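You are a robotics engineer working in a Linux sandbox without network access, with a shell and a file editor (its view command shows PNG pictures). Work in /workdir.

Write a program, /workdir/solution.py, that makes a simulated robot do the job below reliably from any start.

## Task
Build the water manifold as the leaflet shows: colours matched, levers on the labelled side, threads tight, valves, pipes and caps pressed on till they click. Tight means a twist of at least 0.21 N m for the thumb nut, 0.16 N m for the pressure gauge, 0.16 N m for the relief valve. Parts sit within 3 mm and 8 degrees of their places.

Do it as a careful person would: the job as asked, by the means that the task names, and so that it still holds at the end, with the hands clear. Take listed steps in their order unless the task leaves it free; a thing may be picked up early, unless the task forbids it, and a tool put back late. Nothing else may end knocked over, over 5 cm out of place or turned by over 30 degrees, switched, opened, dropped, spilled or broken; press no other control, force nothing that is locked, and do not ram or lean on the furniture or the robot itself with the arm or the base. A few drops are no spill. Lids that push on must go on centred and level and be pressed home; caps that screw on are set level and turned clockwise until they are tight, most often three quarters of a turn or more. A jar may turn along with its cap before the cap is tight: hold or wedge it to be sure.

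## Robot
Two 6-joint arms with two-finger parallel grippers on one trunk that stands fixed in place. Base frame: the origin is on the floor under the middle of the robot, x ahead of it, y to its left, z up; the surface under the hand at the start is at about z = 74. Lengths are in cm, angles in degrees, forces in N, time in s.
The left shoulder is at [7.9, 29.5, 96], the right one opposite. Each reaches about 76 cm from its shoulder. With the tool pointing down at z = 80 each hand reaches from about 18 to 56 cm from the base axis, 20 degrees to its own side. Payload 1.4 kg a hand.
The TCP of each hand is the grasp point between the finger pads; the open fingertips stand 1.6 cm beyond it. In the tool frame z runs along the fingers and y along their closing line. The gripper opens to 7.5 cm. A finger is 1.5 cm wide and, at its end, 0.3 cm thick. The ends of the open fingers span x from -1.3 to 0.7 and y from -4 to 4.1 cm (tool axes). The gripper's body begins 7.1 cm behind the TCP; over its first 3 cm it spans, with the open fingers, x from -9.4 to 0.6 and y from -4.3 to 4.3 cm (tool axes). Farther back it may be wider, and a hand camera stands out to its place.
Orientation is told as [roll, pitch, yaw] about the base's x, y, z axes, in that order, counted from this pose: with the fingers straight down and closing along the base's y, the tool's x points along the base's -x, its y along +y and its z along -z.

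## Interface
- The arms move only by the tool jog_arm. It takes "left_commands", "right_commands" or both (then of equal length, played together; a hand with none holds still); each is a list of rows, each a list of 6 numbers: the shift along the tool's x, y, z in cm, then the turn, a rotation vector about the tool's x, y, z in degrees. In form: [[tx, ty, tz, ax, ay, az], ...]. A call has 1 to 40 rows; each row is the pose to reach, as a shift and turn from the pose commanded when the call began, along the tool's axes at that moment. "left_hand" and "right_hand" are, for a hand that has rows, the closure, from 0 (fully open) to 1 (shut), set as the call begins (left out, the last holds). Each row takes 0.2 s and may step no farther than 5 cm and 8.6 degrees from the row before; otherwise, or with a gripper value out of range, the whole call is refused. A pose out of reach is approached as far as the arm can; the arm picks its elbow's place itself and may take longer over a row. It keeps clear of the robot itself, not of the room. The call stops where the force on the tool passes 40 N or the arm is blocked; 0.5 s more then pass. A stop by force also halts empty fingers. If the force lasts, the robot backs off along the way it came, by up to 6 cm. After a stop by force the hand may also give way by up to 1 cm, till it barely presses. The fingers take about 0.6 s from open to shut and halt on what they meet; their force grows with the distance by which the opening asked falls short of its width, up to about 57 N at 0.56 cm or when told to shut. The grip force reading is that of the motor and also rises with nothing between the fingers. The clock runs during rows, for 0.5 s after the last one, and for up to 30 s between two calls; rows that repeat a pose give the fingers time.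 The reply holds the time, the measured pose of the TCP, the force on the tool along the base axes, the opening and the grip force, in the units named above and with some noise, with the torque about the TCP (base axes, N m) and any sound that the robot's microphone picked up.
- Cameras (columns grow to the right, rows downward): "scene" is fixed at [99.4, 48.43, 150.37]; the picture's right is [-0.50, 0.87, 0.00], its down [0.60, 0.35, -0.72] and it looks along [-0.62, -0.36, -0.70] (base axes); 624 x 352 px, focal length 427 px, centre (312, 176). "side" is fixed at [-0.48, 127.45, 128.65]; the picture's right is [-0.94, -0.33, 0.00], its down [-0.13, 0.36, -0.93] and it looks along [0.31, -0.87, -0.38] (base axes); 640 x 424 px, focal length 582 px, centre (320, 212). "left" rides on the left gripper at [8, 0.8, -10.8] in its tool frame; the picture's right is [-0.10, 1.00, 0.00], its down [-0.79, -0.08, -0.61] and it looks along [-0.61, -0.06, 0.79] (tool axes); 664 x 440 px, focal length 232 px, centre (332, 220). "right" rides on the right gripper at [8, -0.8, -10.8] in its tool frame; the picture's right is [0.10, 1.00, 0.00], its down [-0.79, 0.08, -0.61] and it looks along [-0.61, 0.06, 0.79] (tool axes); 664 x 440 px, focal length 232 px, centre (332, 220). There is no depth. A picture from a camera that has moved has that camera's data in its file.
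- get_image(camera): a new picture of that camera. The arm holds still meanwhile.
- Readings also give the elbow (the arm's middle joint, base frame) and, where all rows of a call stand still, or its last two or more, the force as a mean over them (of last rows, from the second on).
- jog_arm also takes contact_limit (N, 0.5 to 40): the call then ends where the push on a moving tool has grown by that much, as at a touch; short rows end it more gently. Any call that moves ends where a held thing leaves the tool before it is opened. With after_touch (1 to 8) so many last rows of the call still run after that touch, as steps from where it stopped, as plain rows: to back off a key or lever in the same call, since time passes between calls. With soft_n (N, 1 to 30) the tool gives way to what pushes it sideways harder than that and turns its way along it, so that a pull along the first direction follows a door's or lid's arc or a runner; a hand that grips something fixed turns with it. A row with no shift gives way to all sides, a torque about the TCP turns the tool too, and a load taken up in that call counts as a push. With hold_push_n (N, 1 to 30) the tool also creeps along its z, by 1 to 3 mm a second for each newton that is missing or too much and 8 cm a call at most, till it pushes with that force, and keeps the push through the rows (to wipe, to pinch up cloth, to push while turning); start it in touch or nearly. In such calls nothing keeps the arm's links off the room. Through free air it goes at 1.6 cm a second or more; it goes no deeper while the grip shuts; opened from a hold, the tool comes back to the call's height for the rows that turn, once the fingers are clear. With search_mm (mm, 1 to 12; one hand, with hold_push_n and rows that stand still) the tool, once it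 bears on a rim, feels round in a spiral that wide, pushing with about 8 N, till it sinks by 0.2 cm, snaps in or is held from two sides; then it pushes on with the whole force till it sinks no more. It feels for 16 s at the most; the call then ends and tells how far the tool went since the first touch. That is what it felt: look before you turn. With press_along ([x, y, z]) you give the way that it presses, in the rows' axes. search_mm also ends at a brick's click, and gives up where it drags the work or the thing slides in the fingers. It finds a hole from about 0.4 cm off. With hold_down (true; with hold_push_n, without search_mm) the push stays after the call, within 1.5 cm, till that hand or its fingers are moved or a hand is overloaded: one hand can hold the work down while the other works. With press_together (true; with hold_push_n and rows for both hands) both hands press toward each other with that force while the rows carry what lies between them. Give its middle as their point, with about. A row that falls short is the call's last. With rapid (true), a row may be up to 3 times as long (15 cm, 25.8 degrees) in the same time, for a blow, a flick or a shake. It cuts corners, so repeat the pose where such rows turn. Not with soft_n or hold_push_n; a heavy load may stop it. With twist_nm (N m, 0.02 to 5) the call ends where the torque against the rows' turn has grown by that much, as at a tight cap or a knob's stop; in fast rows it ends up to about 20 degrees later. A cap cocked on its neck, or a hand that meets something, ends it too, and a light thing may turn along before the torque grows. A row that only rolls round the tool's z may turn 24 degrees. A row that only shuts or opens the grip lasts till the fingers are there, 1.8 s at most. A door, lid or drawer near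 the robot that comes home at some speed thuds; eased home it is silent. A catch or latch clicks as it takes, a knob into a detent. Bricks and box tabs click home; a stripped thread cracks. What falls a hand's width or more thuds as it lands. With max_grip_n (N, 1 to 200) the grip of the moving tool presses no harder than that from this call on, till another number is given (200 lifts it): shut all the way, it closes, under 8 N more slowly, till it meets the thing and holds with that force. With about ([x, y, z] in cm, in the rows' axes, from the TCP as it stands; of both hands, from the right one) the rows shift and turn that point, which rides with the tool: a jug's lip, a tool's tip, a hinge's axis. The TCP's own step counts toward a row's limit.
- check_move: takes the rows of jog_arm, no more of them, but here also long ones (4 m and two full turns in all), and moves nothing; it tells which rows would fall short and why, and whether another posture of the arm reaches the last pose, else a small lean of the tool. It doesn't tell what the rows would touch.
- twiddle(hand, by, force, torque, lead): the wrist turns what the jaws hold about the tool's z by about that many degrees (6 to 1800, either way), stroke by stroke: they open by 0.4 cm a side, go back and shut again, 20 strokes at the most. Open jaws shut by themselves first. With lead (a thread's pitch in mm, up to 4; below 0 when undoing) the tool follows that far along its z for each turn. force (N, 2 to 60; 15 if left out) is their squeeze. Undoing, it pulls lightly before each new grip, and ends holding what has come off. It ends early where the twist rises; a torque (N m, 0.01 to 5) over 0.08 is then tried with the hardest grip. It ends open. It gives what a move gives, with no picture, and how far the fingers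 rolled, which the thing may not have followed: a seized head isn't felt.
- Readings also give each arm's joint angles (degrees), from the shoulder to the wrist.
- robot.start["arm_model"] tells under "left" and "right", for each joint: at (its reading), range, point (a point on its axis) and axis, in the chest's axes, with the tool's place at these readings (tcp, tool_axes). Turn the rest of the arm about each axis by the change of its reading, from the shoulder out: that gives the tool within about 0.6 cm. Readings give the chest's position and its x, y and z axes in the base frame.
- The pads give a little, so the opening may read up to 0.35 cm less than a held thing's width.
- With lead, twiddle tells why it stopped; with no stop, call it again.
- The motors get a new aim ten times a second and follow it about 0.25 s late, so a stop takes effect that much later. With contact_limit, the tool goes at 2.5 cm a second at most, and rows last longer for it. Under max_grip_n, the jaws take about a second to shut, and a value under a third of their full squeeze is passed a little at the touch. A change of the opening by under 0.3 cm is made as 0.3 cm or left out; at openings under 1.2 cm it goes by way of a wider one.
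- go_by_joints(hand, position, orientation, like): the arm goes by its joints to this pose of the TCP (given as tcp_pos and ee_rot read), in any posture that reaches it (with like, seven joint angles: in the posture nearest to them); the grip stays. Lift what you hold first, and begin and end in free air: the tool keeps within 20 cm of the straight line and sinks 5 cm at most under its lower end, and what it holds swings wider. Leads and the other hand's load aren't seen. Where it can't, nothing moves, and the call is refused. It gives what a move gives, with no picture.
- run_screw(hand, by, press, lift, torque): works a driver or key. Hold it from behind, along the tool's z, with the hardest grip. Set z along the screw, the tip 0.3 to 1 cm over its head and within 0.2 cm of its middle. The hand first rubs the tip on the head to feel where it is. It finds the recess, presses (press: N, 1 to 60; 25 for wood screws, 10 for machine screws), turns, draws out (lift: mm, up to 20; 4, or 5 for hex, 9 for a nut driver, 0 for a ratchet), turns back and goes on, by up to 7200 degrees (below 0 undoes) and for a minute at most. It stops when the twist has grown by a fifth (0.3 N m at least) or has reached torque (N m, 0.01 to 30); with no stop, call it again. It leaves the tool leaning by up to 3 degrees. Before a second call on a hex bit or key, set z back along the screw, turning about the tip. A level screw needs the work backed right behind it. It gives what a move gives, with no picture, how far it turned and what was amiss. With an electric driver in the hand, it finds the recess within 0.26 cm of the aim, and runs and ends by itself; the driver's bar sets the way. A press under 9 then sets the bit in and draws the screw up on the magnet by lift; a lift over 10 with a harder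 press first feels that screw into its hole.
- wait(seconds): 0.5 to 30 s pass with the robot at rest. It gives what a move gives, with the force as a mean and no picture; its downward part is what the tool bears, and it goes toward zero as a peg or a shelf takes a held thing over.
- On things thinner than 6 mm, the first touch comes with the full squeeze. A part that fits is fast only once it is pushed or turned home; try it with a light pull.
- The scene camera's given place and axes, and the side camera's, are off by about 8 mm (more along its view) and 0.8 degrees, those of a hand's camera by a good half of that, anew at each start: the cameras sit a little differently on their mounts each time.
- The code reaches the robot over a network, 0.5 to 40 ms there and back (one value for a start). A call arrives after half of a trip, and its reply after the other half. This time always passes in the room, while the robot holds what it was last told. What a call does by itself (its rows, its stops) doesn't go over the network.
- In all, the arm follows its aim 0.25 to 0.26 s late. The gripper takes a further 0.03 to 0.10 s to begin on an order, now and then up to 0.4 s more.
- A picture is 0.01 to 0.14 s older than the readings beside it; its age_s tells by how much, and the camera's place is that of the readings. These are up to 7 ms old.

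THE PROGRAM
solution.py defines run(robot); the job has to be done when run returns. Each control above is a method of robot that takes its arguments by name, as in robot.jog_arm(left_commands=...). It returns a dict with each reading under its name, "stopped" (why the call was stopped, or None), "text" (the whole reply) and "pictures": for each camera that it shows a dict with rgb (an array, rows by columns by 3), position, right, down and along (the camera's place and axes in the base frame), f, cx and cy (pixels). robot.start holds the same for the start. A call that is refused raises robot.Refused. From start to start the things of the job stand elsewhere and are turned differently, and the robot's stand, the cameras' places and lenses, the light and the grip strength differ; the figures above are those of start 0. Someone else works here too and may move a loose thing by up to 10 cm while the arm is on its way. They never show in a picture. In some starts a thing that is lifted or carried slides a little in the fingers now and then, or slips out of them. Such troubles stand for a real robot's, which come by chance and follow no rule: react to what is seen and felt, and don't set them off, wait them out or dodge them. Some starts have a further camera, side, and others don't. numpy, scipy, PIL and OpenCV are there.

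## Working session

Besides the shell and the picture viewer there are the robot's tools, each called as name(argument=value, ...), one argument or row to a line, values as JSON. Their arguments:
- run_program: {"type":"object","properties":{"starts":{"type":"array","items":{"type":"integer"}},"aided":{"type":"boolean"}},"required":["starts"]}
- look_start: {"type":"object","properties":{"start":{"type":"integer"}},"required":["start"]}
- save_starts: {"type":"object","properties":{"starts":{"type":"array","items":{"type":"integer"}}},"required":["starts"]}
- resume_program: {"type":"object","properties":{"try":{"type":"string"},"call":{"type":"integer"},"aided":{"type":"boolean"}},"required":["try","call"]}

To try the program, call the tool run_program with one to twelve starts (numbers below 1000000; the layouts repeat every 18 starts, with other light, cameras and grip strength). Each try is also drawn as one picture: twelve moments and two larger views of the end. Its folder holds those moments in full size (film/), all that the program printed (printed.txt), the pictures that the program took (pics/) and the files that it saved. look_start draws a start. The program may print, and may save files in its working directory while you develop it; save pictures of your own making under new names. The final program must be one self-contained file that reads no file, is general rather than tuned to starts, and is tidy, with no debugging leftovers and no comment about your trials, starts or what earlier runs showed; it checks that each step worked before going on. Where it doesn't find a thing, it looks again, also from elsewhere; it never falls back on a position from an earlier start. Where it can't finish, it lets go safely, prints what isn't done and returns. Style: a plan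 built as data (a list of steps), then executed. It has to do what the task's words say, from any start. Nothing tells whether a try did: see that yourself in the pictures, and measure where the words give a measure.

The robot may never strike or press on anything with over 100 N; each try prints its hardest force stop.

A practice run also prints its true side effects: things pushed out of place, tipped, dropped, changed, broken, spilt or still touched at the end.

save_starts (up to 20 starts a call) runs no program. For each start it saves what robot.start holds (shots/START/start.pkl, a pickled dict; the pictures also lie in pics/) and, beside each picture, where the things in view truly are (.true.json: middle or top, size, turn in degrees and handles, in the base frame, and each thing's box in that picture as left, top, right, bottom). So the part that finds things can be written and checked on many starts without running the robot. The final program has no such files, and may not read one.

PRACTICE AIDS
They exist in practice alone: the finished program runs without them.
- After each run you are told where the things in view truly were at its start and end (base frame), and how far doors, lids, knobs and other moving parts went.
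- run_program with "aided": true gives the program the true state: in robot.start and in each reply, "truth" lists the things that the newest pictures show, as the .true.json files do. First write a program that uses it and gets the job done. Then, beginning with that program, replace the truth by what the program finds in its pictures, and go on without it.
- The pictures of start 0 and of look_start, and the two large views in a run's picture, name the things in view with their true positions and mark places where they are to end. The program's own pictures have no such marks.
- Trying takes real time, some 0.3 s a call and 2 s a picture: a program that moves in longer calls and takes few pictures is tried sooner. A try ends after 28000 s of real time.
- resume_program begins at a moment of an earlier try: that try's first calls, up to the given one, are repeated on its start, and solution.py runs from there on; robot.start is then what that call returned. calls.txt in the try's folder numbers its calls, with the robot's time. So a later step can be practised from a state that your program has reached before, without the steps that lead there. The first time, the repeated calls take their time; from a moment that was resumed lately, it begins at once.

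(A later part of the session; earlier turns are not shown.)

```bash
cd /workdir; cat src/40_arm.py src/45_scene.py src/50_motion.py
```

```text
# ---------------------------------------------------------------- arm geometry and calibration

class Chain:
    """Forward and inverse kinematics of one arm as its motors tell them."""

    JOINTS = [0, 1, 3, 4, 5, 6]
    STIFFNESS = np.array([80, 80, 80, 10, 10, 10])
    MASSES = np.array([[0, 0, 0, 0, 0, 0, 0], [0, 0.7, 0.7, 0, 0, 0, 0], [0, 0, 0.5, 0.5, 0, 0, 0],
                       [0, 0, 0, 0, 0.45, 0, 0], [0, 0, 0, 0, 0, 0.4, 0], [0, 0, 0, 0, 0, 0.35, 0.35]])
    SHARES = np.cumsum(MASSES[::-1], 0)[::-1]

    def __init__(self, model, chest):
        def of(key):
            return np.array(model[key], float)[self.JOINTS]
        self.rest, self.limits = of("at") * DEG, of("range") * DEG
        self.points, self.axes = of("point") + chest, unit(of("axis"))
        self.tool = pose(np.array(model["tcp"]) + chest, turn(rotvec_of(np.array(model["tool_axes"]).T)))
        self.wrist = self.points[4] + self.axes[4] * (self.axes[4] @ (self.points[5] - self.points[4]))
        self.wrist_in_tool = apply(inverse(self.tool), self.wrist)

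    def forward(self, joints):
        """The tool's pose, and each joint's axis and a point on it."""
        motions = swing(about(self.axes, joints - self.rest), self.points)
        for k in range(1, 6):
            motions[..., k, :, :] = motions[..., k - 1, :, :] @ motions[..., k, :, :]
        return motions[..., 5, :, :] @ self.tool, turned(motions, self.axes), apply(motions, self.points)

    def weight_torques(self, tool, axes, points):
        moments = self.SHARES @ np.concatenate([points, tool[..., None, :3, 3]], -2)
        levers = moments - self.SHARES.sum(1)[:, None] * points
        return 0.0981 * (axes[..., 1] * levers[..., 0] - axes[..., 0] * levers[..., 1])

    def levers(self, joints, point):
        """Each joint's torque, in N m, for each newton with which the hand pushes down at a point."""
        _, axes, points = self.forward(joints)
        return -np.cross(axes, point - points)[..., 2] / 100

    def most_push(self, joints, point):
        """The push at a point beyond which the wrist gives way so far that the arm counts as blocked."""
        return 11 * DEG / abs(self.levers(joints, point) / self.STIFFNESS)[..., 3:].max(-1)

    def backward(self, tool):
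        """Joint angles for a pose, elbow up; NaN where the arm is too short."""
        axes, points = self.axes, self.points
        pitch = axes[1]
        base = angle_about(axes[0], self.wrist - points[0], apply(tool, self.wrist_in_tool) - points[0])
        flat = swing(about(axes[0], -base), points[0]) @ tool
        change = flat[..., :3, :3] @ self.tool[:3, :3].T
        roll_axis = change @ axes[5]
        side_axis = np.cross(pitch, roll_axis) * np.sign(np.cross(pitch, axes[5]) @ axes[4])
        bend = angle_about(pitch, axes[4], side_axis)
        bent = about(pitch, bend)
        span = apply(flat, self.wrist_in_tool) + bent @ (points[3] - self.wrist) - points[1]
        upper, lower = points[2] - points[1], points[3] - points[2]
        cosine = (dot(span, span) - upper @ upper - lower @ lower) / (2 * size(upper) * size(lower))
        elbow = np.arccos(np.where(abs(cosine) < 1, cosine, np.nan)) - angle_about(pitch, upper, lower)
        shoulder = angle_about(pitch, upper + about(pitch, elbow) @ lower, span)
        side = angle_about(bent @ axes[4], bent @ axes[5], roll_axis)
        roll = angle_about(roll_axis, bent @ axes[4], change @ axes[4])
        return wrap(self.rest + np.stack([base, shoulder, elbow, bend - shoulder - elbow, side, roll], -1))

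    def margin(self, joints):
        """How far the joints stay from their limits, with 3 degrees for each cm of reach that is left."""
        upper, lower = self.points[2] - self.points[1], self.points[3] - self.points[2]
        span = upper + about(self.axes[1], joints[..., 2] - self.rest[2]) @ lower
        spare = (size(upper) + size(lower) - np.linalg.norm(span, axis=-1)) * 3 * DEG
        limits = np.minimum(joints - self.limits[:, 0], self.limits[:, 1] - joints).min(-1)
        return np.nan_to_num(np.minimum(limits, spare), nan=-1.0)


class Calibration:
    """Where the hand camera truly is, given what the motors tell.

    The unknowns are the pose of the arm's foot, the joints' zero errors, their sag under weight and the
    camera's pose on the last link. They are fitted to the views of the mounting plate.
    """

    PRIOR = np.r_[0, -0.9 * DEG, 0, 0, 0, 0, np.zeros(4), np.array([0.05, 0.08, 0.45, 1.0]) * DEG, np.zeros(6)]
    SPREAD = np.r_[np.array([0.3, 0.4, 8.0]) * DEG, 6.0, 6.0, 0.5, np.array([0.9, 0.9, 2.5, 2.5]) * DEG,
                   np.array([0.04, 0.08, 0.2, 0.4]) * DEG, np.array([0.6, 0.6, 4.0]) * DEG, 0.6, 0.6, 0.6]
    JITTER = np.array([0.09, 0.03, 0.03, 0.04, 0.04, 0.04]) * DEG
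    PLAY = 0.11 * DEG

    def __init__(self, chain):
        self.chain, self.values, self.views = chain, self.PRIOR.copy(), []
        self.covariance = np.diag(self.SPREAD ** 2)

    @property
    def foot(self):
        """The rigid motion from the told pose of the arm's foot to the true one."""
        return pose(self.values[3:6]) @ swing(turn(self.values[:3]), self.chain.points[0])

    @property
    def give(self):
        """How far each joint bends for a N m without its motor telling."""
        return np.r_[0, self.values[10:14], 0]

    def arm_error(self, joints, slack=0.0):
        """The rigid motion from the told pose of the last link to the true one."""
        values = self.values
        told, axes, points = self.chain.forward(joints)
        bent = joints + np.r_[slack, values[6:10], 0] + self.give * self.chain.weight_torques(told, axes, points)
        return self.foot @ self.chain.forward(bent)[0] @ inverse(told)

    def mount_error(self, told_lens):
        """The camera's true pose in the told axes of the tool."""
        return nudged(told_lens, self.values[14:])

    def camera(self, joints, slack, told_tool, told_lens):
        return self.arm_error(joints, slack) @ told_tool @ self.mount_error(told_lens)

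    def sensitivity(self, joints, camera):
        """The camera's twist for each unknown, and the covariance that the joints' play adds."""
        tool, axes, points = self.chain.forward(joints)
        at, none = camera[:3, 3], np.zeros((3, 3))
        by_joint = np.c_[axes, np.cross(axes, at - points)]
        weights = self.chain.weight_torques(tool, axes, points)[1:5, None]
        rows = np.vstack([np.c_[np.eye(3), np.cross(np.eye(3), at - points[0])], np.c_[none, np.eye(3)],
                          by_joint[1:5], by_joint[1:5] * weights,
                          np.c_[tool[:3, :3].T, none], np.c_[none, tool[:3, :3].T]])
        play = by_joint.T @ np.diag(self.JITTER ** 2) @ by_joint
        return rows.T, play + np.diag([0.03 * DEG] * 3 + [0.02] * 3) ** 2

    def uncertainty(self, joints, camera):
        slopes, play = self.sensitivity(joints, camera)
        return slopes @ self.covariance @ slopes.T + play

    def learn(self, told, camera, information):
        """Adds a measured camera pose and fits the unknowns anew."""
        slopes, play = self.sensitivity(told[0], camera)
        weight = np.linalg.inv(np.linalg.inv(information + 1e-3 * np.eye(6)) + play)
        self.views.append((told, camera, slopes, weight))
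        for _ in range(3):
            normal = np.diag(self.SPREAD ** -2.0)
            pull = normal @ (self.PRIOR - self.values)
            for view, seen, slopes, weight in self.views:
                miss = twist_between(self.camera(*view), seen)
                trust = 1.0 if seen is camera and _ == 0 else 1 / (1 + miss @ weight @ miss / 40)
                normal = normal + trust * slopes.T @ weight @ slopes
                pull = pull + trust * slopes.T @ weight @ miss
            self.covariance = np.linalg.inv(normal)
            self.values = self.values + self.covariance @ pull


# ---------------------------------------------------------------- what stands on the table

@dataclass(eq=False)
class Part:
    kind: Kind
    frame: np.ndarray
    mounted: bool = False
    clicked: bool = False

    @property
    def centre(self):
        return apply(self.frame, self.kind.middle)

    @property
    def body(self):
        return self.kind.solids, self.frame


class Obstacles:
    """The table and some (solids, pose) pairs, ready for tests of clearance."""

    def __init__(self, bodies):
        self.planes, self.boxes = [], []
        for solids, frame in bodies:
            for solid in solids:
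                corners = apply(frame, solid.corners)
                self.planes.append(solid.planes @ inverse(frame))
                self.boxes.append([corners.min(0), corners.max(0)])
        self.boxes = np.array(self.boxes).reshape(-1, 2, 3)

    def gap(self, spheres, enough=1.5):
        """The least distance from some balls to any obstacle, up to what is enough."""
        centres, radii = spheres[:, :3], spheres[:, 3]
        least = min(enough, (centres[:, 2] - radii).min() - TABLE)
        low, high = centres - (radii + enough)[:, None], centres + (radii + enough)[:, None]
        for k in np.flatnonzero((self.boxes[:, 0] < high.max(0)).all(1) & (self.boxes[:, 1] > low.min(0)).all(1)):
            near = np.flatnonzero(low[:, 2] < self.boxes[k, 1, 2])
            near = near[(low[near] < self.boxes[k, 1]).all(1) & (high[near] > self.boxes[k, 0]).all(1)]
            if len(near):
                planes = self.planes[k]
                least = min(least, ((centres[near] @ planes[:, :3].T + planes[:, 3]).max(1) - radii[near]).min())
        return least


def placed(frames, spheres):
    """Balls given in a frame's axes, for one frame or for many."""
    frames = frames.reshape(-1, 4, 4)
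    centres = spheres[:, :3] @ frames[:, :3, :3].swapaxes(1, 2) + frames[:, None, :3, 3]
    return np.c_[centres.reshape(-1, 3), np.tile(spheres[:, 3], len(frames))]


class Scene:
    """All that is known to stand on the table."""

    def __init__(self):
        self.plate, self.trunk, self.leaflet, self.trays, self.parts = None, np.eye(4), [], {}, []
        self.surveyed, self.leaflet_seen = False, False

    @property
    def beam(self):
        """The robot's body as it may hide things from a camera."""
        return TRUNK, shifted(self.trunk, (0.8, 0, 0.4))

    def missing(self):
        """How many parts of each kind are not known to be anywhere."""
        counts = {kind: count - sum(part.kind is kind for part in self.parts) for kind, count in STOCK.items()}
        return {kind: count for kind, count in counts.items() if count > 0}

    def forget(self, part):
        self.parts = [other for other in self.parts if other is not part]

    def move_plate(self, frame):
        for part in self.parts:
            if part.mounted:
                part.frame = frame @ inverse(self.plate) @ part.frame
        self.plate = frame

    def fixtures(self):
        found = [] if self.plate is None else [(PLATE + STUDS, self.plate)]
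        return found + self.leaflet + [(TRAY + PEGS[side], frame) for side, frame in self.trays.items()]

    def bodies(self, *skip):
        return [part.body for part in self.parts if part not in skip]

    def obstacles(self, *skip, wary=False):
        """What may be in the way. A wary move also keeps over all that could stand unseen on the table."""
        unseen = [(UNSEEN, np.eye(4))] if wary or not self.surveyed else []
        return Obstacles([(TRUNK, self.trunk), *unseen, *self.fixtures(), *self.bodies(*skip)])

    def floor(self, places):
        """The height of what a loose thing would stand on."""
        height = np.full(places.shape[:-1], TABLE)
        stands = [(self.plate, PLATE_WIDTH, PLATE_LENGTH, PLATE_TOP),
                  *[(frame, TRAY_LENGTH, TRAY_WIDTH, TRAY_FLOOR) for frame in self.trays.values()]]
        for frame, length, width, top in stands:
            local = (places[..., :2] - frame[:2, 3]) @ frame[:2, :2]
            height[(abs(local) < [length / 2, width / 2]).all(-1)] = TABLE + top
        return height


# ---------------------------------------------------------------- moving and looking with one arm

CLEAR = 1.3


class Arm:
    """One arm with its hand camera. Poses are true ones unless they are called told."""

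    def __init__(self, robot, side, scene):
        self.robot, self.side, self.sign, self.scene = robot, side, 1 if side == "left" else -1, scene
        self.chain = Chain(robot.start["arm_model"][side], np.array(robot.start["chest position"]))
        self.calibration = Calibration(self.chain)
        self.joints, self.slack, self.held, self.hold, self.held_width = None, 0.0, None, np.eye(4), 0.0
        self.take(robot.wait(seconds=1))
        self.command = self.told
        picture = robot.get_image(camera=side)["pictures"][side]
        self.told_lens = inverse(self.told) @ self.told_camera(picture)
        self.lens = self.told_lens
        self.palette = None

    @staticmethod
    def told_camera(picture):
        axes = np.c_[picture["right"], picture["down"], picture["along"]]
        return pose(picture["position"], turn(rotvec_of(axes)))

    def take(self, reply):
        def reading(name):
            return np.array(reply[f"{self.side}_{name}"], float)
        rotation = Rotation.from_euler("xyz", reading("ee_rot"), degrees=True).as_matrix()
        self.told = pose(reading("tcp_pos"), rotation @ TOOL_DOWN)
        joints, rough = self.chain.backward(self.told), reading("joint angles")[Chain.JOINTS] * DEG
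        if not abs(joints - rough).max() < DEG:
            joints = rough
        if self.joints is not None:
            self.slack = float(np.clip(self.slack - joints[0] + self.joints[0], -Calibration.PLAY, Calibration.PLAY))
        self.joints, self.width, self.moment = joints, float(reading("width")), reading("moment")
        if self.held and any(sound in reply["text"] for sound in ("snap", "click")):
            self.held.clicked = True
        log_force(self, reading("ft_force"), reply)
        return reply

    @property
    def tool(self):
        return self.calibration.camera(self.joints, self.slack, self.told, self.told_lens) @ inverse(self.lens)

    @property
    def load(self):
        """The pose of the held part."""
        return self.tool @ self.hold

    @property
    def lead(self):
        """How far the command lies below the tool; the soft arm pushes the harder the more that is."""
        return self.told[2, 3] - self.command[2, 3]

    @property
    def link_to_tool(self):
        return self.calibration.mount_error(self.told_lens) @ inverse(self.lens)

    def tool_at(self, joints):
        return self.calibration.arm_error(joints) @ self.chain.forward(joints)[0] @ self.link_to_tool

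    def solve(self, tool):
        """The joints that put the tool at a true pose, or at each of many; NaN where it is out of reach."""
        link = tool @ inverse(self.link_to_tool)
        joints = self.chain.backward(inverse(self.calibration.arm_error(self.joints)) @ link)
        for _ in range(3):
            joints = self.chain.backward(inverse(self.calibration.arm_error(joints)) @ link)
        return joints

    def margin(self, tool):
        return self.chain.margin(self.solve(tool))

    def reach(self, tool):
        joints = self.solve(tool)
        if self.chain.margin(joints) < 0:
            raise Trouble(f"the {self.side} arm cannot reach {tool[:3, 3].round(1)}")
        return joints

    def balls_at(self, joints, width):
        """Balls that cover the hand, the wrist and the forearm."""
        points = self.chain.forward(joints)[2].reshape(-1, 6, 3)
        limb = np.vstack([points[:, 4], *[points[:, 3] * (1 - s) + points[:, 2] * s for s in (0, 0.25, 0.5)]])
        return np.vstack([placed(self.tool_at(joints), hand_balls(width)), balls(limb, 5.5)])

    def gap_at(self, joints, obstacles, width=None):
        spheres = self.balls_at(joints, self.width if width is None else width)
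        if self.held:
            spheres = np.vstack([spheres, placed(self.tool_at(joints) @ self.hold, balls(self.held.kind.skin, 0))])
        return obstacles.gap(spheres)

    def play(self, poses, width=None, **options):
        """Runs through told poses, one a row. Gives the last reply."""
        for first in range(0, len(poses), 40):
            batch = poses[first:first + 40]
            steps = [inverse(self.command) @ told for told in batch]
            rows = [[*map(float, step[:3, 3]), *map(float, rotvec_of(step[:3, :3]) / DEG)] for step in steps]
            if width is not None:
                options[f"{self.side}_hand"] = float(np.clip(1 - width / OPEN, 0, 1))
            try:
                reply = self.take(self.robot.jog_arm(**{f"{self.side}_commands": rows}, **options))
            except self.robot.Refused as refusal:
                raise Trouble(f"a move of the {self.side} arm was refused: {refusal}") from None
            self.command = pose(batch[-1][:3, 3], turn(rotvec_of(batch[-1][:3, :3])))
            if "out of reach" in reply["text"] and not reply["stopped"]:
                reply["stopped"] = "a row fell short"
            if reply["stopped"]:
                self.command = self.told
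                break
        return reply

    def sweep(self, start, goal, stride, twist):
        """Joint angles from one posture to another, in steps no longer than these."""
        count = int(abs(goal - start).max() / twist) + 1
        while True:
            joints = np.linspace(start, goal, count + 1)
            tools = self.chain.forward(joints)[0]
            turns = np.linalg.norm(rotvec_of(tools[1:, :3, :3] @ tools[:-1, :3, :3].swapaxes(1, 2)), axis=1)
            worst = max(turns.max() / twist, np.linalg.norm(np.diff(tools[:, :3, 3], axis=0), axis=1).max() / stride)
            if worst <= 1:
                return joints[1:]
            count = int(count * worst) + 1

    def route(self, goal, width):
        """Postures that lead to a posture through free air, high over the table where that can be done."""
        known, wary, start = self.scene.obstacles(self.held), self.scene.obstacles(self.held, wary=True), self.joints
        need = min(CLEAR, self.gap_at(start, known, width) - 0.1, self.gap_at(goal, known, width) - 0.1)

        def free(a, b, obstacles=known):
            return self.gap_at(self.sweep(a, b, 1.5, 6 * DEG), obstacles, width) >= need

        def escapes(end):
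            tool = self.tool_at(end)
            inwards = unit((self.chain.points[0] - tool[:3, 3]) * [1, 1, 0])
            lifts = [Z * up + inwards * back for up in (3, 6, 9, 13, 18) for back in (0, 3, 8)]
            raised = [joints for joints in self.solve(shifted(tool, lifts)) if self.chain.margin(joints) > 0]
            return [end] + [joints for joints in raised if free(end, joints)]

        if free(start, goal, known if size((self.tool_at(goal) - self.tool)[:2, 3]) < 5 else wary):
            return [goal]
        ends, high = [escapes(start), escapes(goal)], np.array([0, 105, 60, 90]) * DEG
        for obstacles in (wary, known):
            clear = [[joints for joints in each if self.gap_at(joints, obstacles, width) >= need] for each in ends]
            pairs = sorted(itertools.product(*clear), key=lambda pair: size(pair[0] - start) + size(pair[1] - goal))
            ways = pairs[::1 + len(pairs) // 20] + [[a, np.r_[a[0], high, a[5]], np.r_[b[0], high, b[5]], b]
                                                    for a, b in pairs[::-1 - len(pairs) // 8]]
            for way in ways:
                if all(free(a, b, obstacles) for a, b in zip(way, way[1:])):
                    return [*way, goal]
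        raise Trouble(f"the {self.side} arm finds no free way")

    def travel(self, tool, width=None):
        """Goes to a pose through free air."""
        if not abs(self.chain.backward(self.command) - self.joints).max() < 10 * DEG:
            self.play(self.path(self.told, 2.0))
        way = [self.chain.backward(self.command)]
        way += self.route(self.reach(tool), self.width if width is None else max(width, self.width))
        joints = np.vstack([[*self.sweep(a, b, 3.0, 7.5 * DEG), b] for a, b in zip(way, way[1:]) if size(a - b) > 0])
        self.check(self.play(self.chain.forward(joints)[0], width))

    def path(self, goal, step):
        twist = twist_between(self.command, goal)
        count = int(max(size(twist[3:]) / step, size(twist[:3]) / (6 * DEG))) + 1
        return nudged(self.command, twist * np.linspace(0, 1, count + 1)[1:, None])

    def line(self, tool, step=2.0, width=None, **options):
        """Goes straight to a pose."""
        return self.play(self.path(self.chain.forward(self.reach(tool))[0], step), width, **options)

    def shift(self, by, step=2.0, width=None, **options):
        return self.play(self.path(shifted(self.command, by), step), width, **options)

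    @property
    def emptied(self):
        """Whether the part that should be held is gone from between the fingers."""
        return self.held is not None and self.width < 0.6 * self.held_width

    def check(self, reply):
        if self.emptied:
            raise Trouble(f"the {self.held.kind.name} slipped out of the {self.side} hand")
        if reply["stopped"]:
            raise Trouble(f"the {self.side} arm was stopped: {reply['stopped']}")

    def settle(self, tool, within=0.06, height=0.15, rounds=14):
        """Nudges the soft arm till it rests at a pose."""
        lead = self.command - self.told
        for _ in range(rounds):
            if size((self.command - self.told - lead)[:3, 3]) > 1.8:
                self.play(self.path(self.told, 1.0))
                raise Trouble(f"the {self.side} hand is held up by something")
            miss = twist_between(self.tool, tool)
            if size(miss[3:5]) < within and abs(miss[5]) < height and size(miss[:3]) < 0.8 * DEG:
                return True
            miss[3:] *= min(1.0, 1.0 / (size(miss[3:]) + 1e-9))
            miss[:3] *= min(0.6, 3 * DEG / (size(miss[:3]) + 1e-9))
            self.check(self.play([nudged(self.command, 0.8 * miss)]))
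        return False

    def look(self):
        self.take(self.robot.wait(seconds=0.5))
        picture = self.robot.get_image(camera=self.side)["pictures"][self.side]
        told = (self.joints, self.slack, self.told_camera(picture) @ inverse(self.told_lens), self.told_lens)
        hand = [(solids, inverse(self.lens) @ frame) for solids, frame in hand_bodies(self.width)]
        camera = self.calibration.camera(*told)
        if self.palette is None:
            self.palette = Palette(wood_colour([Shot(picture, camera, None, hand)]))
        return Shot(picture, camera, self.palette, hand, told)

    def aimed(self, target, distance, yaw, pitch, roll=0.0, drop=-25 * DEG):
        """Tool poses from which the camera shows a point some angle below the picture's middle."""
        cameras = tool_pose((0, 0, 0), yaw, pitch, roll) @ self.lens
        rays = turned(cameras, [0, math.sin(drop), math.cos(drop)])
        cameras[..., :3, 3] = target - rays * np.asarray(distance)[..., None]
        return cameras @ inverse(self.lens), rays

    def first_free(self, tools, costs):
        """The cheapest of some poses that is in reach and clear of everything."""
        joints, obstacles = self.solve(tools), self.scene.obstacles(self.held)
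        order = np.argsort(costs + 0.1 * np.linalg.norm(joints - self.joints, axis=1))
        for k in order[self.chain.margin(joints)[order] > 4 * DEG][:600]:
            if self.gap_at(joints[k], obstacles) >= 1.5:
                return tools[k]
        raise Trouble(f"the {self.side} arm finds no place to look from")

    def look_at(self, target, distance, along=-Z):
        """Takes a picture of a point from about this far and in about this direction."""
        yaw, pitch, roll, far = combinations(np.arange(-135, 136, 15) * DEG, np.arange(-45, 21, 10) * DEG,
                                             np.arange(-30, 31, 15) * DEG, distance * np.array([0.85, 1, 1.2, 1.5]))
        tools, rays = self.aimed(target, far, yaw, pitch, roll)
        hidden = np.isfinite(cast([(TRUNK, self.scene.trunk)], target + 2 * Z, -rays)[0])
        costs = angle_between(rays, along) + abs(far / distance - 1) + 0.3 * abs(roll) + 5 * hidden
        self.travel(self.first_free(tools, costs))
        return self.look()
```

```bash
cd /workdir; cat src/60_world.py src/70_plan.py
```

```text
# ---------------------------------------------------------------- calibration on the fingers and the plate

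def table_map(shot, image, height, origin, shape, cell):
    """An image's values on a level grid; rows run along x, columns along y. Unseen cells are NaN."""
    xs, ys = np.meshgrid(*(origin[k] + cell * np.arange(shape[k]) for k in (0, 1)), indexing="ij")
    points = np.dstack([xs, ys, np.full(shape, height)])
    return np.where(shot.shows(points), shot.sample(image, shot.project(points)), np.nan)


def search_plate(shot):
    """The plate's rough pose from one picture, or None."""
    origin, cell = np.array([10.0, -50.0]), 0.5
    grey = np.nan_to_num(table_map(shot, shot.odds(GREY), TABLE + PLATE_TOP, origin, (120, 200), cell) - 0.5)
    xs, ys = np.meshgrid(*[cell * np.arange(-42, 43)] * 2, indexing="ij")
    best = (0.3, None)
    for yaw in np.arange(-90, 90, 3) * DEG:
        across, along = xs * math.cos(yaw) + ys * math.sin(yaw), ys * math.cos(yaw) - xs * math.sin(yaw)
        out = np.maximum(abs(across) - PLATE_WIDTH / 2, abs(along) - PLATE_LENGTH / 2)
        kernel = (out < 0) / (out < 0).sum() - ((out > 0) & (out < 2)) / ((out > 0) & (out < 2)).sum()
        score = cv2.filter2D(grey, -1, kernel, borderType=cv2.BORDER_CONSTANT)
        if score.max() > best[0]:
            cells = np.array(np.unravel_index(score.argmax(), score.shape))
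            best = (score.max(), pose([*(origin + cell * cells), TABLE], turn(yaw * Z)))
    return best[1]


def sight_plate(arm, shot, plate, others=(), guess=None):
    """Corrects a picture's pose by the plate's edges. Gives the fit, or None if they are not where they should be."""
    spread = arm.calibration.uncertainty(shot.told[0], shot.camera)
    doubt = 4 * math.sqrt(np.trace(spread[:3, :3]) + np.trace(spread[3:, 3:]) / 400) * shot.focal
    reaches = [reach for reach in (25, 16, 10, 6) if reach < doubt] + [6, 4, 2.5, 1.5]
    spread = carried(4 * spread, shot.origin, plate[:3, 3])
    fit = refine([shot], PLATE, plate if guess is None else guess, spread, others, reaches, spacing=5)
    if fit.hits < 30 or fit.share < 0.5:
        return None
    change = carried(np.linalg.inv(fit.information + 1e-3 * np.eye(6)), fit.frame[:3, 3], shot.origin)
    shot.camera = plate @ inverse(fit.frame) @ shot.camera
    fit.information = np.linalg.inv(change)
    return fit


def sight_fingers(arm, shots):
    """Finds the camera's true place on the hand from the outline of the open fingers."""
    solids = [Solid(apply(frame, solid.corners), BLACK)
              for _, frame in hand_bodies(arm.width)[:2] for solid in FINGER[:2]]
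    hilts = [(FINGER[2:], frame) for _, frame in hand_bodies(arm.width)[:2]]
    views = [copy.copy(shot) for shot in shots]
    for view in views:
        view.camera, view.hand = arm.told_lens, []
    points, _, normals, _, _ = outline(views[0], solids, np.eye(4), hilts, 3.0)
    normals, points = normals[points[:, 0] > -1.5], points[points[:, 0] > -1.5]
    light = np.mean([np.log(cv2.GaussianBlur(view.rgb[..., 0].astype(np.float32), (0, 0), 1) + 10) for view in views], 0)
    best = (-np.inf, None)
    for depth in np.arange(-2.4, 2.5, 0.15):
        shifts = (lattice(0.08, 25) + depth * Z) @ arm.told_lens[:3, :3].T
        pixels = views[0].project(points + shifts[:, None])
        outer, inner = (Shot.sample(light, pixels + side * normals) for side in (2, -2))
        scores = np.clip(outer - inner, -0.2, 0.6).mean(1)
        if scores.max() > best[0]:
            best = (scores.max(), shifts[scores.argmax()])
    shift = best[1]
    spread = carried(spreads(0.3, 0.3, 0.4, 0.4), arm.told_lens[:3, 3], np.zeros(3))
    fit = refine(views, solids, pose(shift), spread, hilts, (8, 6, 4, 2.5, 1.5))
    log('fingers', round(fit.share, 2), tw(np.eye(4), fit.frame))
    if fit.share < 0.4:
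        raise Trouble(f"the {arm.side} camera does not show its fingers clearly")
    arm.lens = inverse(fit.frame) @ arm.told_lens
    return fit


def plate_information(shot, plate, rim):
    """About how much these points of the plate's rim would tell of the camera's pose."""
    pixels = shot.project(rim)
    ends = abs(apply(inverse(plate), rim)[:, 1]) > PLATE_LENGTH / 2 - 0.1
    slopes = []
    for axis, use in ((plate[:3, 1], np.ones(len(rim), bool)), (plate[:3, 0], ends)):
        normals = unit((shot.project(rim + 0.1 * axis) - pixels) @ [[0, -1], [1, 0]])
        slopes.append(edge_misses(pose(shot.origin), shot, (rim - shot.origin)[use], pixels[use], normals[use])[1])
    slopes = np.vstack(slopes)
    return 4 * slopes.T @ slopes


def telling_view(arm, plate, shot, random):
    """The pose, among many that show the plate well, that adds most to the arm's calibration."""
    count = 1500
    targets = apply(plate, np.c_[random.uniform(-4, 4, count), random.uniform(-10, 10, count), np.zeros(count)])
    tools, rays = arm.aimed(targets, random.uniform(19, 30, count), random.uniform(-100, 100, count) * DEG,
                            random.uniform(-40, 15, count) * DEG, random.uniform(-30, 30, count) * DEG, -20 * DEG)
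    joints = arm.solve(tools)
    rim = apply(plate, [(x * PLATE_WIDTH / 2, y * PLATE_LENGTH / 2, PLATE_TOP)
                        for x in (-1, 1) for y in np.linspace(-1, 1, 8)])
    view, costs = copy.copy(shot), np.full(count, 50.0)
    for k in np.flatnonzero((arm.chain.margin(joints) > 4 * DEG) & (rays[:, 2] < -0.8))[:150]:
        view.camera = tools[k] @ arm.lens
        seen = view.shows(rim)
        if seen.sum() >= 11 and seen[[0, 7, 8, 15]].sum() >= 3:
            spread = arm.calibration.uncertainty(joints[k], view.camera)
            gain = spread @ plate_information(view, plate, rim[seen])
            costs[k] = -np.linalg.slogdet(np.eye(6) + gain)[1]
    return arm.first_free(tools, costs)


def calibrate(arm, scene, views=9):
    """Looks at the plate from many postures till the arm knows where its camera and fingers are."""
    random, shots = np.random.default_rng(0), []
    for x, y, yaw in [(27, 12, -10), (24, 20, 0), (30, 0, -20), (32, 25, -30), (22, 5, 10)]:
        arm.travel(tool_pose((x, y * arm.sign, 96), yaw * arm.sign * DEG, -10 * DEG))
        shots.append(arm.look())
        guess = search_plate(shots[-1])
        fit = None if guess is None else refine(shots[-1:], PLATE, guess, spreads(3, 3, 2, 1.5), (), (16, 10, 6, 3), 5)
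        if fit and fit.share > 0.5:
            break
    else:
        raise Trouble("the mounting plate is nowhere to be seen")
    if scene.plate is None:
        scene.plate = pose([*fit.frame[:2, 3], TABLE], about(Z, heading(fit.frame)))
        scene.leaflet = leaflet_at(scene.plate @ pose(15.5 * X), 10)
    for _ in range(2 * views):
        shot = shots[-1]
        fit = sight_plate(arm, shot, scene.plate, guess=search_plate(shot) if len(arm.calibration.views) < 3 else None)
        if fit:
            arm.calibration.learn(shot.told, shot.camera, fit.information)
            scene.trunk = arm.calibration.foot
        if len(arm.calibration.views) >= views:
            return sight_fingers(arm, shots)
        arm.travel(telling_view(arm, scene.plate, shot, random))
        shots.append(arm.look())
    raise Trouble(f"the {arm.side} camera could not be calibrated on the plate")


def place_trunk(arms, scene):
    """Puts the robot's own body into the scene, between the two arms' feet."""
    told = np.array([arm.chain.points[0] for arm in arms])
    true = np.array([apply(arm.calibration.foot, arm.chain.points[0]) for arm in arms])
    rotation = about(Z, angle_about(Z, told[0] - told[1], true[0] - true[1]))
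    scene.trunk = pose((true.mean(0) - rotation @ told.mean(0)) * [1, 1, 0], rotation)


def park(arm):
    """Takes the hand out of the way, high up at the arm's own side."""
    place = arm.calibration.foot @ tool_pose((27, 42 * arm.sign, 98), 20 * arm.sign * DEG)
    if size(twist_between(arm.tool, place)) > 3:
        arm.travel(place, None if arm.held else OPEN)


# ---------------------------------------------------------------- keeping track of the table

def well_shown(shot, scene, places):
    """Which places of the table a picture shows from near enough and from above."""
    towards = places - shot.origin
    distance = np.linalg.norm(towards, axis=1)
    good = shot.shows(places) & shot.shows(places + 4 * Z) & (distance < 36) & (towards[:, 2] < -0.62 * distance)
    blocked = cast([(TRUNK, scene.trunk), *scene.leaflet], shot.origin, unit(towards[good] + 2 * Z))[0]
    good[good] = blocked > distance[good]
    return good


def scan(arm, scene, places, random, times=2, most=9):
    """Takes pictures till nearly all places have been shown so many times."""
    needs, shots = np.full(len(places), float(times)), []
    view = arm.look()
    while len(shots) < most and needs.sum() > 0.015 * len(places):
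        count = 1200
        targets = random.choice(places, count, p=needs / needs.sum())
        tools, _ = arm.aimed(targets, random.uniform(22, 30, count), random.uniform(-110, 110, count) * DEG,
                             random.uniform(-40, 20, count) * DEG, random.uniform(-25, 25, count) * DEG)
        gains = np.zeros(count)
        for k in np.flatnonzero((arm.margin(tools) > 4 * DEG) & (tools[:, 2, 3] > TABLE + 11))[:160]:
            view.camera = tools[k] @ arm.lens
            gains[k] = needs ** 2 @ well_shown(view, scene, places)
        if gains.max() < 0.01 * len(places):
            break
        arm.travel(arm.first_free(tools, -10 * gains / gains.max()), OPEN)
        shots.append(arm.look())
        needs = np.maximum(needs - well_shown(shots[-1], scene, places), 0)
    return shots


def table_places(scene):
    """Places on the table, all round the plate, at which loose parts may lie."""
    places = apply(scene.plate, np.c_[tuple(combinations(np.arange(-22, 19, 2.0), np.arange(-56, 57, 2.0), [0]))])
    (stand,), foot = scene.leaflet[0]
    behind = stand.distance(apply(inverse(foot), places + Z)) < 0
    return places[~behind & (apply(inverse(scene.trunk), places)[:, 0] > 14)]


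def leaflet_at(frame, spare):
    """The room that the leaflet's stand takes behind the middle of its foot edge, with some to spare."""
    half = LEAFLET_WIDTH / 2 + spare
    return [([Solid([(LEAFLET_SLOPE * z + depth, y, z) for z in (0, LEAFLET_HEIGHT + spare) for y in (-half, half)
                     for depth in (-min(spare, 3.5), 25)], WHITE)], frame)]


def search_leaflet(shots, scene):
    """The pose of the leaflet's foot edge, where the table's wood ends behind the plate; None if it is not seen."""
    cell, shape = 0.5, (70, 170)
    origin = scene.plate[:2, 3] + [0, -42]
    maps = np.array([table_map(shot, shot.odds(WOOD), TABLE, origin, shape, cell) - 0.5 for shot in shots])
    wood = np.nansum(maps, 0) / (np.isfinite(maps).sum(0) + 0.5)
    xs, ys = np.meshgrid(*[cell * np.arange(-52, 53)] * 2, indexing="ij")
    best = (0.4, None)
    for yaw in heading(scene.plate) + np.arange(-20, 21) * DEG:
        across = xs * math.cos(yaw) + ys * math.sin(yaw)
        out = np.maximum(-across, abs(ys * math.cos(yaw) - xs * math.sin(yaw)) - LEAFLET_WIDTH / 2)
        inside, around = (out < 0) & (across < 2), (out > 0) & (out < 2) & (across < 2)
        score = cv2.filter2D(wood, -1, around / around.sum() - inside / inside.sum(), borderType=cv2.BORDER_CONSTANT)
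        if score.max() > best[0]:
            cells = np.array(np.unravel_index(score.argmax(), score.shape))
            best = (score.max(), pose([*(origin + cell * cells), TABLE], about(Z, yaw)))
    log('leaflet', round(best[0], 2), None if best[1] is None else tw(np.eye(4), inverse(scene.plate) @ best[1]))
    return best[1]


def search_tray(shots, scene, side):
    """The pose of the tray on one side of the plate, from the shade along its rim; None if there is none."""
    cell, shape = 0.25, (220, 240)
    origin = scene.plate[:2, 3] + [-30, 35 * side - 30]
    ridges = []
    for shot in shots:
        light = np.log(cv2.GaussianBlur(shot.rgb[..., 0].astype(np.float32), (0, 0), 0.8) + 10)
        flat = table_map(shot, light, TABLE + 0.6, origin, shape, cell)
        ridges.append([np.clip(ndimage.uniform_filter1d(np.nan_to_num(flat), 9, axis) - flat, 0, 0.15)
                       + 0 * ndimage.correlate1d(flat, np.ones(9), axis) for axis in (0, 1)])
    ridges = np.nansum(ridges, 0) / (np.isfinite(ridges).sum(0) + 0.5)
    xs, ys = np.meshgrid(*[cell * np.arange(-72, 73)] * 2, indexing="ij")
    best = (0.025, None)
    for yaw in heading(scene.plate) + np.arange(-12, 12.5, 1.5) * DEG:
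        across = abs(xs * math.cos(yaw) + ys * math.sin(yaw)) - TRAY_LENGTH / 2 + 0.25
        along = abs(ys * math.cos(yaw) - xs * math.sin(yaw)) - TRAY_WIDTH / 2 + 0.25
        kernels = [np.exp(-(a / 0.45) ** 2) * (b < 0) for a, b in ((across, along), (along, across))]
        score = sum(cv2.filter2D(ridge, -1, kernel / kernel.sum() / 2, borderType=cv2.BORDER_CONSTANT)
                    for ridge, kernel in zip(ridges, kernels))
        if score.max() > best[0]:
            cells = np.array(np.unravel_index(score.argmax(), score.shape))
            best = (score.max(), pose([*(origin + cell * cells), TABLE], about(Z, yaw)))
    return best[1]


# ---------------------------------------------------------------- choosing arms, grasps and stops on the way

TIP_CORNERS = np.array([(0.65, 0, FINGERTIP), (-0.72, 0, FINGERTIP)])
LOWEST = hand_balls(4.0)[ConvexHull(hand_balls(4.0)[:, :3]).vertices]


@dataclass(eq=False)
class Grasp:
    """A pose of the tool in a part's axes, with the opening on the part and the one that clears it."""
    frame: np.ndarray
    width: float
    span: float
    cost: float


@functools.cache
def grasps_of(kind):
    """The grasps in which nothing but the finger pads touches the part."""
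    found, skin = [], np.vstack([solid.skin(0.25) for solid in kind.solids])
    skin = skin if kind.keyed else np.vstack([skin, apply(SPINS[2], skin)])
    for grip in kind.grips:
        leans = [0] if grip.endwise else range(-grip.lean, grip.lean + 1, 5)
        for spin, lean, roll in itertools.product(grip.turns, leans, (90, -90) if grip.endwise else [0]):
            frame = tool_pose((0, 0, grip.height), spin * DEG, lean * DEG, roll * DEG)
            sideways = frame[:3, 1] * np.sign(frame[0, 1]) * grip.offset
            frame = shifted(frame, sideways - frame[:3, 2] * (FINGERTIP - grip.depth) - frame[:3, 0] * PAD_MIDDLE)
            if abs(lean) > 40:
                inward = unit(frame[:3, 2] * [1, 1, 0])
                frame = shifted(frame, -inward * max((apply(frame, TIP_CORNERS) @ inward).max() - grip.depth - 0.1, 0))
            points = apply(inverse(frame), skin)
            points[:, 1] = abs(points[:, 1])
            beyond = points[points[:, 1] > grip.width / 2 + grip.bulge] - Y * grip.width / 2
            if all((solid.distance(beyond + shift * X) > 0).all() for solid in FINGER_ROOM for shift in (-0.2, 0.2)):
                found.append(Grasp(frame, grip.width, grip.width if kind is BAR else 2 * points[:, 1].max(), grip.cost))
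    return found


def stances(kind, frame):
    """All poses in which a part looks the same as in this one."""
    return frame[..., None, :, :] @ (SPINS[:1] if kind.keyed else SPINS)


def reach_costs(arm, tools, rises):
    """About what it costs the arm to stand at these heights over each pose; infinite where it cannot."""
    costs = np.full(tools.shape[:-2], np.inf, np.float32)
    likely = (abs(tools[..., 2, 1]) < 0.2) & (tools[..., 2, 2] < 0.2)
    lowest = (tools[likely][:, 2, :3] @ LOWEST[:, :3].T - LOWEST[:, 3]).min(-1) + tools[likely][:, 2, 3]
    likely[likely] = lowest > TABLE + 0.1
    if likely.any():
        tools = tools[likely]
        usual = arm.solve(arm.calibration.foot @ tool_pose((42, 12 * arm.sign, 79), pitch=-15 * DEG))
        links = inverse(arm.calibration.arm_error(usual)) @ tools @ inverse(arm.link_to_tool)
        joints = np.array([arm.chain.backward(shifted(links, rise * Z)) for rise in rises])
        margin = arm.chain.margin(joints).min(0)
        costs[likely] = np.where(margin > 3.5 * DEG, 2 * np.exp(-margin / (5 * DEG))
                                 + leaning(tools) ** 2 + 6 * abs(tools[:, 2, 1])
                                 + 0.08 * np.nan_to_num(joints[0, :, 5]) ** 2, np.inf)
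    return costs


def room(arm, tool, width, obstacles, rise):
    """The hand's least gap on the way straight up from a pose; below zero if it touches there or cannot reach."""
    joints = arm.solve(shifted(tool, [0 * Z, rise * Z]))
    if arm.chain.margin(joints).min() < 3 * DEG:
        return -1.0
    spheres = arm.balls_at(joints[0], width)
    if obstacles.gap(spheres, 0.1) < 0.08:
        return -1.0
    return obstacles.gap(np.vstack([spheres + [0, 0, up, 0] for up in np.arange(0.7, rise + 0.7, 0.8)]), 1.0)


@dataclass
class Carry:
    """One carry of a part, or a mere shove with open fingers. The poses are the part's, turned as the grasp needs it."""
    arm: Arm
    grasp: Grasp
    start: np.ndarray
    end: np.ndarray
    final: bool = False
    shove: bool = False


def free_spots(arms, scene, part):
    """A few places on the bare table at which a part may be set down: before the plate, and near each arm."""
    spots = apply(scene.plate, np.c_[tuple(combinations(np.arange(-20, 10, 1.5), np.arange(-54, 55, 1.5), [0]))])
    spots[:, 2] = scene.floor(spots)
    obstacles, radius = scene.obstacles(part), part.kind.reach + 1.2
    ring = turned(about(Z, np.arange(16) * math.pi / 8), X * radius)
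    around = np.vstack([balls(np.vstack([ring, ring * 0.65, ring * 0.3]) + 0.7 * Z, 0.3), [[0, 0, radius + 2, radius]]])
    wishes = [apply(scene.plate, (x, y, 0)) for x, y in [(-11, 0), (-11, 9), (-11, -9), (-16, 0)]]
    wishes += [apply(arm.calibration.foot, (x, y * arm.sign, TABLE)) for arm in arms for x, y in [(30, 8), (38, 30)]]
    chosen = []
    for wish in wishes:
        for spot in spots[np.argsort(np.linalg.norm(spots - wish, axis=1))[:150]]:
            if all(size(spot - other) > 3.5 for other in chosen) and obstacles.gap(around + [*spot, 0], 0.4) > 0.3:
                chosen.append(spot)
                break
    return chosen


def free_stops(arms, scene, part):
    """Poses in which a part may be set down on its way."""
    kind = part.kind
    if kind is BAR:
        return [part.frame]
    frames = [pose(rotation=about(Z, yaw * DEG)) @ rest for rest in kind.rests
              for yaw in (range(0, 360, 20) if kind.keyed or abs(rest[2, 2]) < 0.99 else [0])]
    return [shifted(frame, spot) for spot in free_spots(arms, scene, part) for frame in frames]


def topples(kind, frames):
    """What it costs that a part might fall over from a stop."""
    return 2.0 * (frames[..., 2, 2] > 0.9) * (kind in PIPES.values())


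def plan_stop(arms, scene, arm):
    """Where the arm can set down the part that it holds, as it holds it."""
    part, obstacles = arm.held, scene.obstacles(arm.held)
    poses = stances(part.kind, np.array(free_stops(arms, scene, part))).reshape(-1, 4, 4)
    tools = poses @ inverse(arm.hold)
    costs = reach_costs(arm, tools, [0, 5]) + topples(part.kind, poses)
    for k in np.argsort(costs)[:min(np.isfinite(costs).sum(), 200)]:
        if room(arm, tools[k], min(arm.width + 1, OPEN), obstacles, 5.0) > 0.2:
            return poses[k]
    raise Trouble(f"the {arm.side} arm finds no place to set the {part.kind.name} down")


def plan_shove(arms, scene, part):
    """How to push a part that is hemmed in out into the open, with the fingertips over the trays' rim."""
    kind, obstacles, starts = part.kind, scene.obstacles(part), stances(part.kind, part.frame)
    core = balls(apply(part.frame, Z * np.linspace(0.5, kind.height - 0.5, 6)[:, None]), 0.4)
    options = [(cost + grasp.cost, arm, grasp, start) for arm in arms for grasp in grasps_of(kind)
               for cost, start in zip(reach_costs(arm, starts @ grasp.frame, [0, 5]), starts) if cost < np.inf]
    for (_, arm, grasp, start), far in itertools.product(sorted(options, key=lambda option: option[0]), (3.5, -3.5)):
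        tool, width = start @ grasp.frame, min(grasp.span + 0.8, OPEN)
        push = far * unit(tool[:3, 1] * [1, 1, 0])
        raised = shifted(tool, Z * max(TABLE + TRAY_RIM + 0.25 - apply(tool, TIP_CORNERS)[:, 2].min(), 0))
        if (all(obstacles.gap(core + [*share * push, 0]) > 0 for share in (0.2, 0.4, 0.7, 1))
                and all(room(arm, shifted(raised, share * push), width, obstacles, 4.0) > 0.1 for share in (0, 0.5, 1))):
            return Carry(arm, Grasp(inverse(start) @ raised, grasp.width, grasp.span, 0.0), start, shifted(start, push),
                         shove=True)
    raise Trouble(f"no hand can get at the {kind.name}")


def plan_carry(arms, scene, part, goal, joint, shunned):
    """The first carry on the cheapest way that brings a part to its goal, by way of stops on the table if need be.

    At the goal the hand needs the room and the strength that the joint asks. Grasps like the shunned carries' cost more.
    """
    kind, obstacles, rise, stroke = part.kind, scene.obstacles(part), joint.rise + 1.5, joint.spins
    grasps = grasps_of(kind)
    frames, extra = np.array([grasp.frame for grasp in grasps]), np.float32([grasp.cost for grasp in grasps])

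    def priced(poses, rises):
        tools = stances(kind, np.array(poses))[:, None] @ frames[:, None]
        return np.stack([reach_costs(arm, tools, rises) + extra[:, None] / 2 for arm in arms], 1)

    poses = [part.frame, goal]
    costs = np.vstack([priced([part.frame], [0, 5]), priced([goal], [0, 3 if part.mounted else rise])])
    costs[1] = np.mean([np.roll(costs[1], -k, -1) for k in range(stroke + 1)], 0) * 2
    costs[1] += [np.nan_to_num(joint.strain(arm, stances(kind, goal) @ frames[:, None], goal[:3, 3])) for arm in arms]
    for carry in shunned:
        for node, frame in enumerate((carry.start, carry.end)):
            tools = stances(kind, poses[node]) @ frames[:, None]
            alike = np.einsum("...ij,ij", tools[..., :3, :3], (frame @ carry.grasp.frame)[:3, :3]) > 2.8
            costs[node, arms.index(carry.arm)] += 0.8 * alike
    checked = set()

    def holds(node, side, grasp):
        """Puts the hand's room into a grasp's cost at a place. Gives whether the cost stays as it was."""
        entry = (node, side, grasp, costs[node, side, grasp].argmin())
        if entry in checked:
            return True
        checked.add(entry)
        tools = stances(kind, poses[node])[(entry[3] + np.arange(stroke + 1 if node == 1 else 1)) % 24] @ frames[grasp]
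        width, gap = min(grasps[grasp].span + (0.5 if node == 1 else 0.8), OPEN), 1.0
        for tool, height in zip(tools, [rise if node == 1 else 5.0] + [0.5] * stroke):
            gap = min(gap, room(arms[side], tool, width, obstacles, height)) if gap > 0 else gap
        costs[entry] += np.inf if gap < 0.08 else 2 * (1 - gap) ** 2
        return gap >= 1

    for hops, limit in [(1, np.inf)] if part.mounted else [(1, 5.0), (5, np.inf)]:
        if hops > 1:
            poses += free_stops(arms, scene, part)
            costs = np.vstack([costs, *[priced([stop], [2.5]) + np.float32(topples(kind, stop)) for stop in poses[2:]]])
        least = costs.min(-1).reshape(len(poses), -1)
        for _ in range(4000):
            total, way = cheapest_way(least, hops)
            if not total < limit:
                break
            entries = [(node, *divmod(link, len(grasps))) for a, link, b in way for node in (a, b)]
            if all([holds(*entry) for entry in entries]):
                (_, side, grasp), (node, _, _) = entries[:2]
                start, end = (stances(kind, poses[k])[costs[k, side, grasp].argmin()] for k in (0, node))
                return Carry(arms[side], grasps[grasp], start, end, node == 1)
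            for node, side, grasp in entries:
                least[node, side * len(grasps) + grasp] = costs[node, side, grasp].min()
        log_plan(costs, hops, len(checked))
    if not part.mounted and np.isfinite(costs[1]).any():
        return plan_shove(arms, scene, part)
    raise Trouble(f"no arm can bring the {kind.name} to its place")


def cheapest_way(costs, hops):
    """The cheapest chain of (place, grasp, place) from place 0 to place 1, given each grasp's cost at each place."""
    reached, trail, best = np.r_[0.0, np.full(len(costs) - 1, np.inf)], [], (np.inf, [])
    while len(trail) < hops and reached.min() < best[0]:
        taken = reached[:, None] + costs
        put = taken.min(0) + costs
        trail.append((taken.argmin(0), put.argmin(1)))
        reached = put.min(1)
        if reached[1] < best[0]:
            way, node = [], 1
            for sources, links in trail[::-1]:
                way.insert(0, (sources[links[node]], links[node], node))
                node = way[0][0]
            best = (reached[1], way)
        reached[:2] = np.inf
        reached += 3.0
    return best
```

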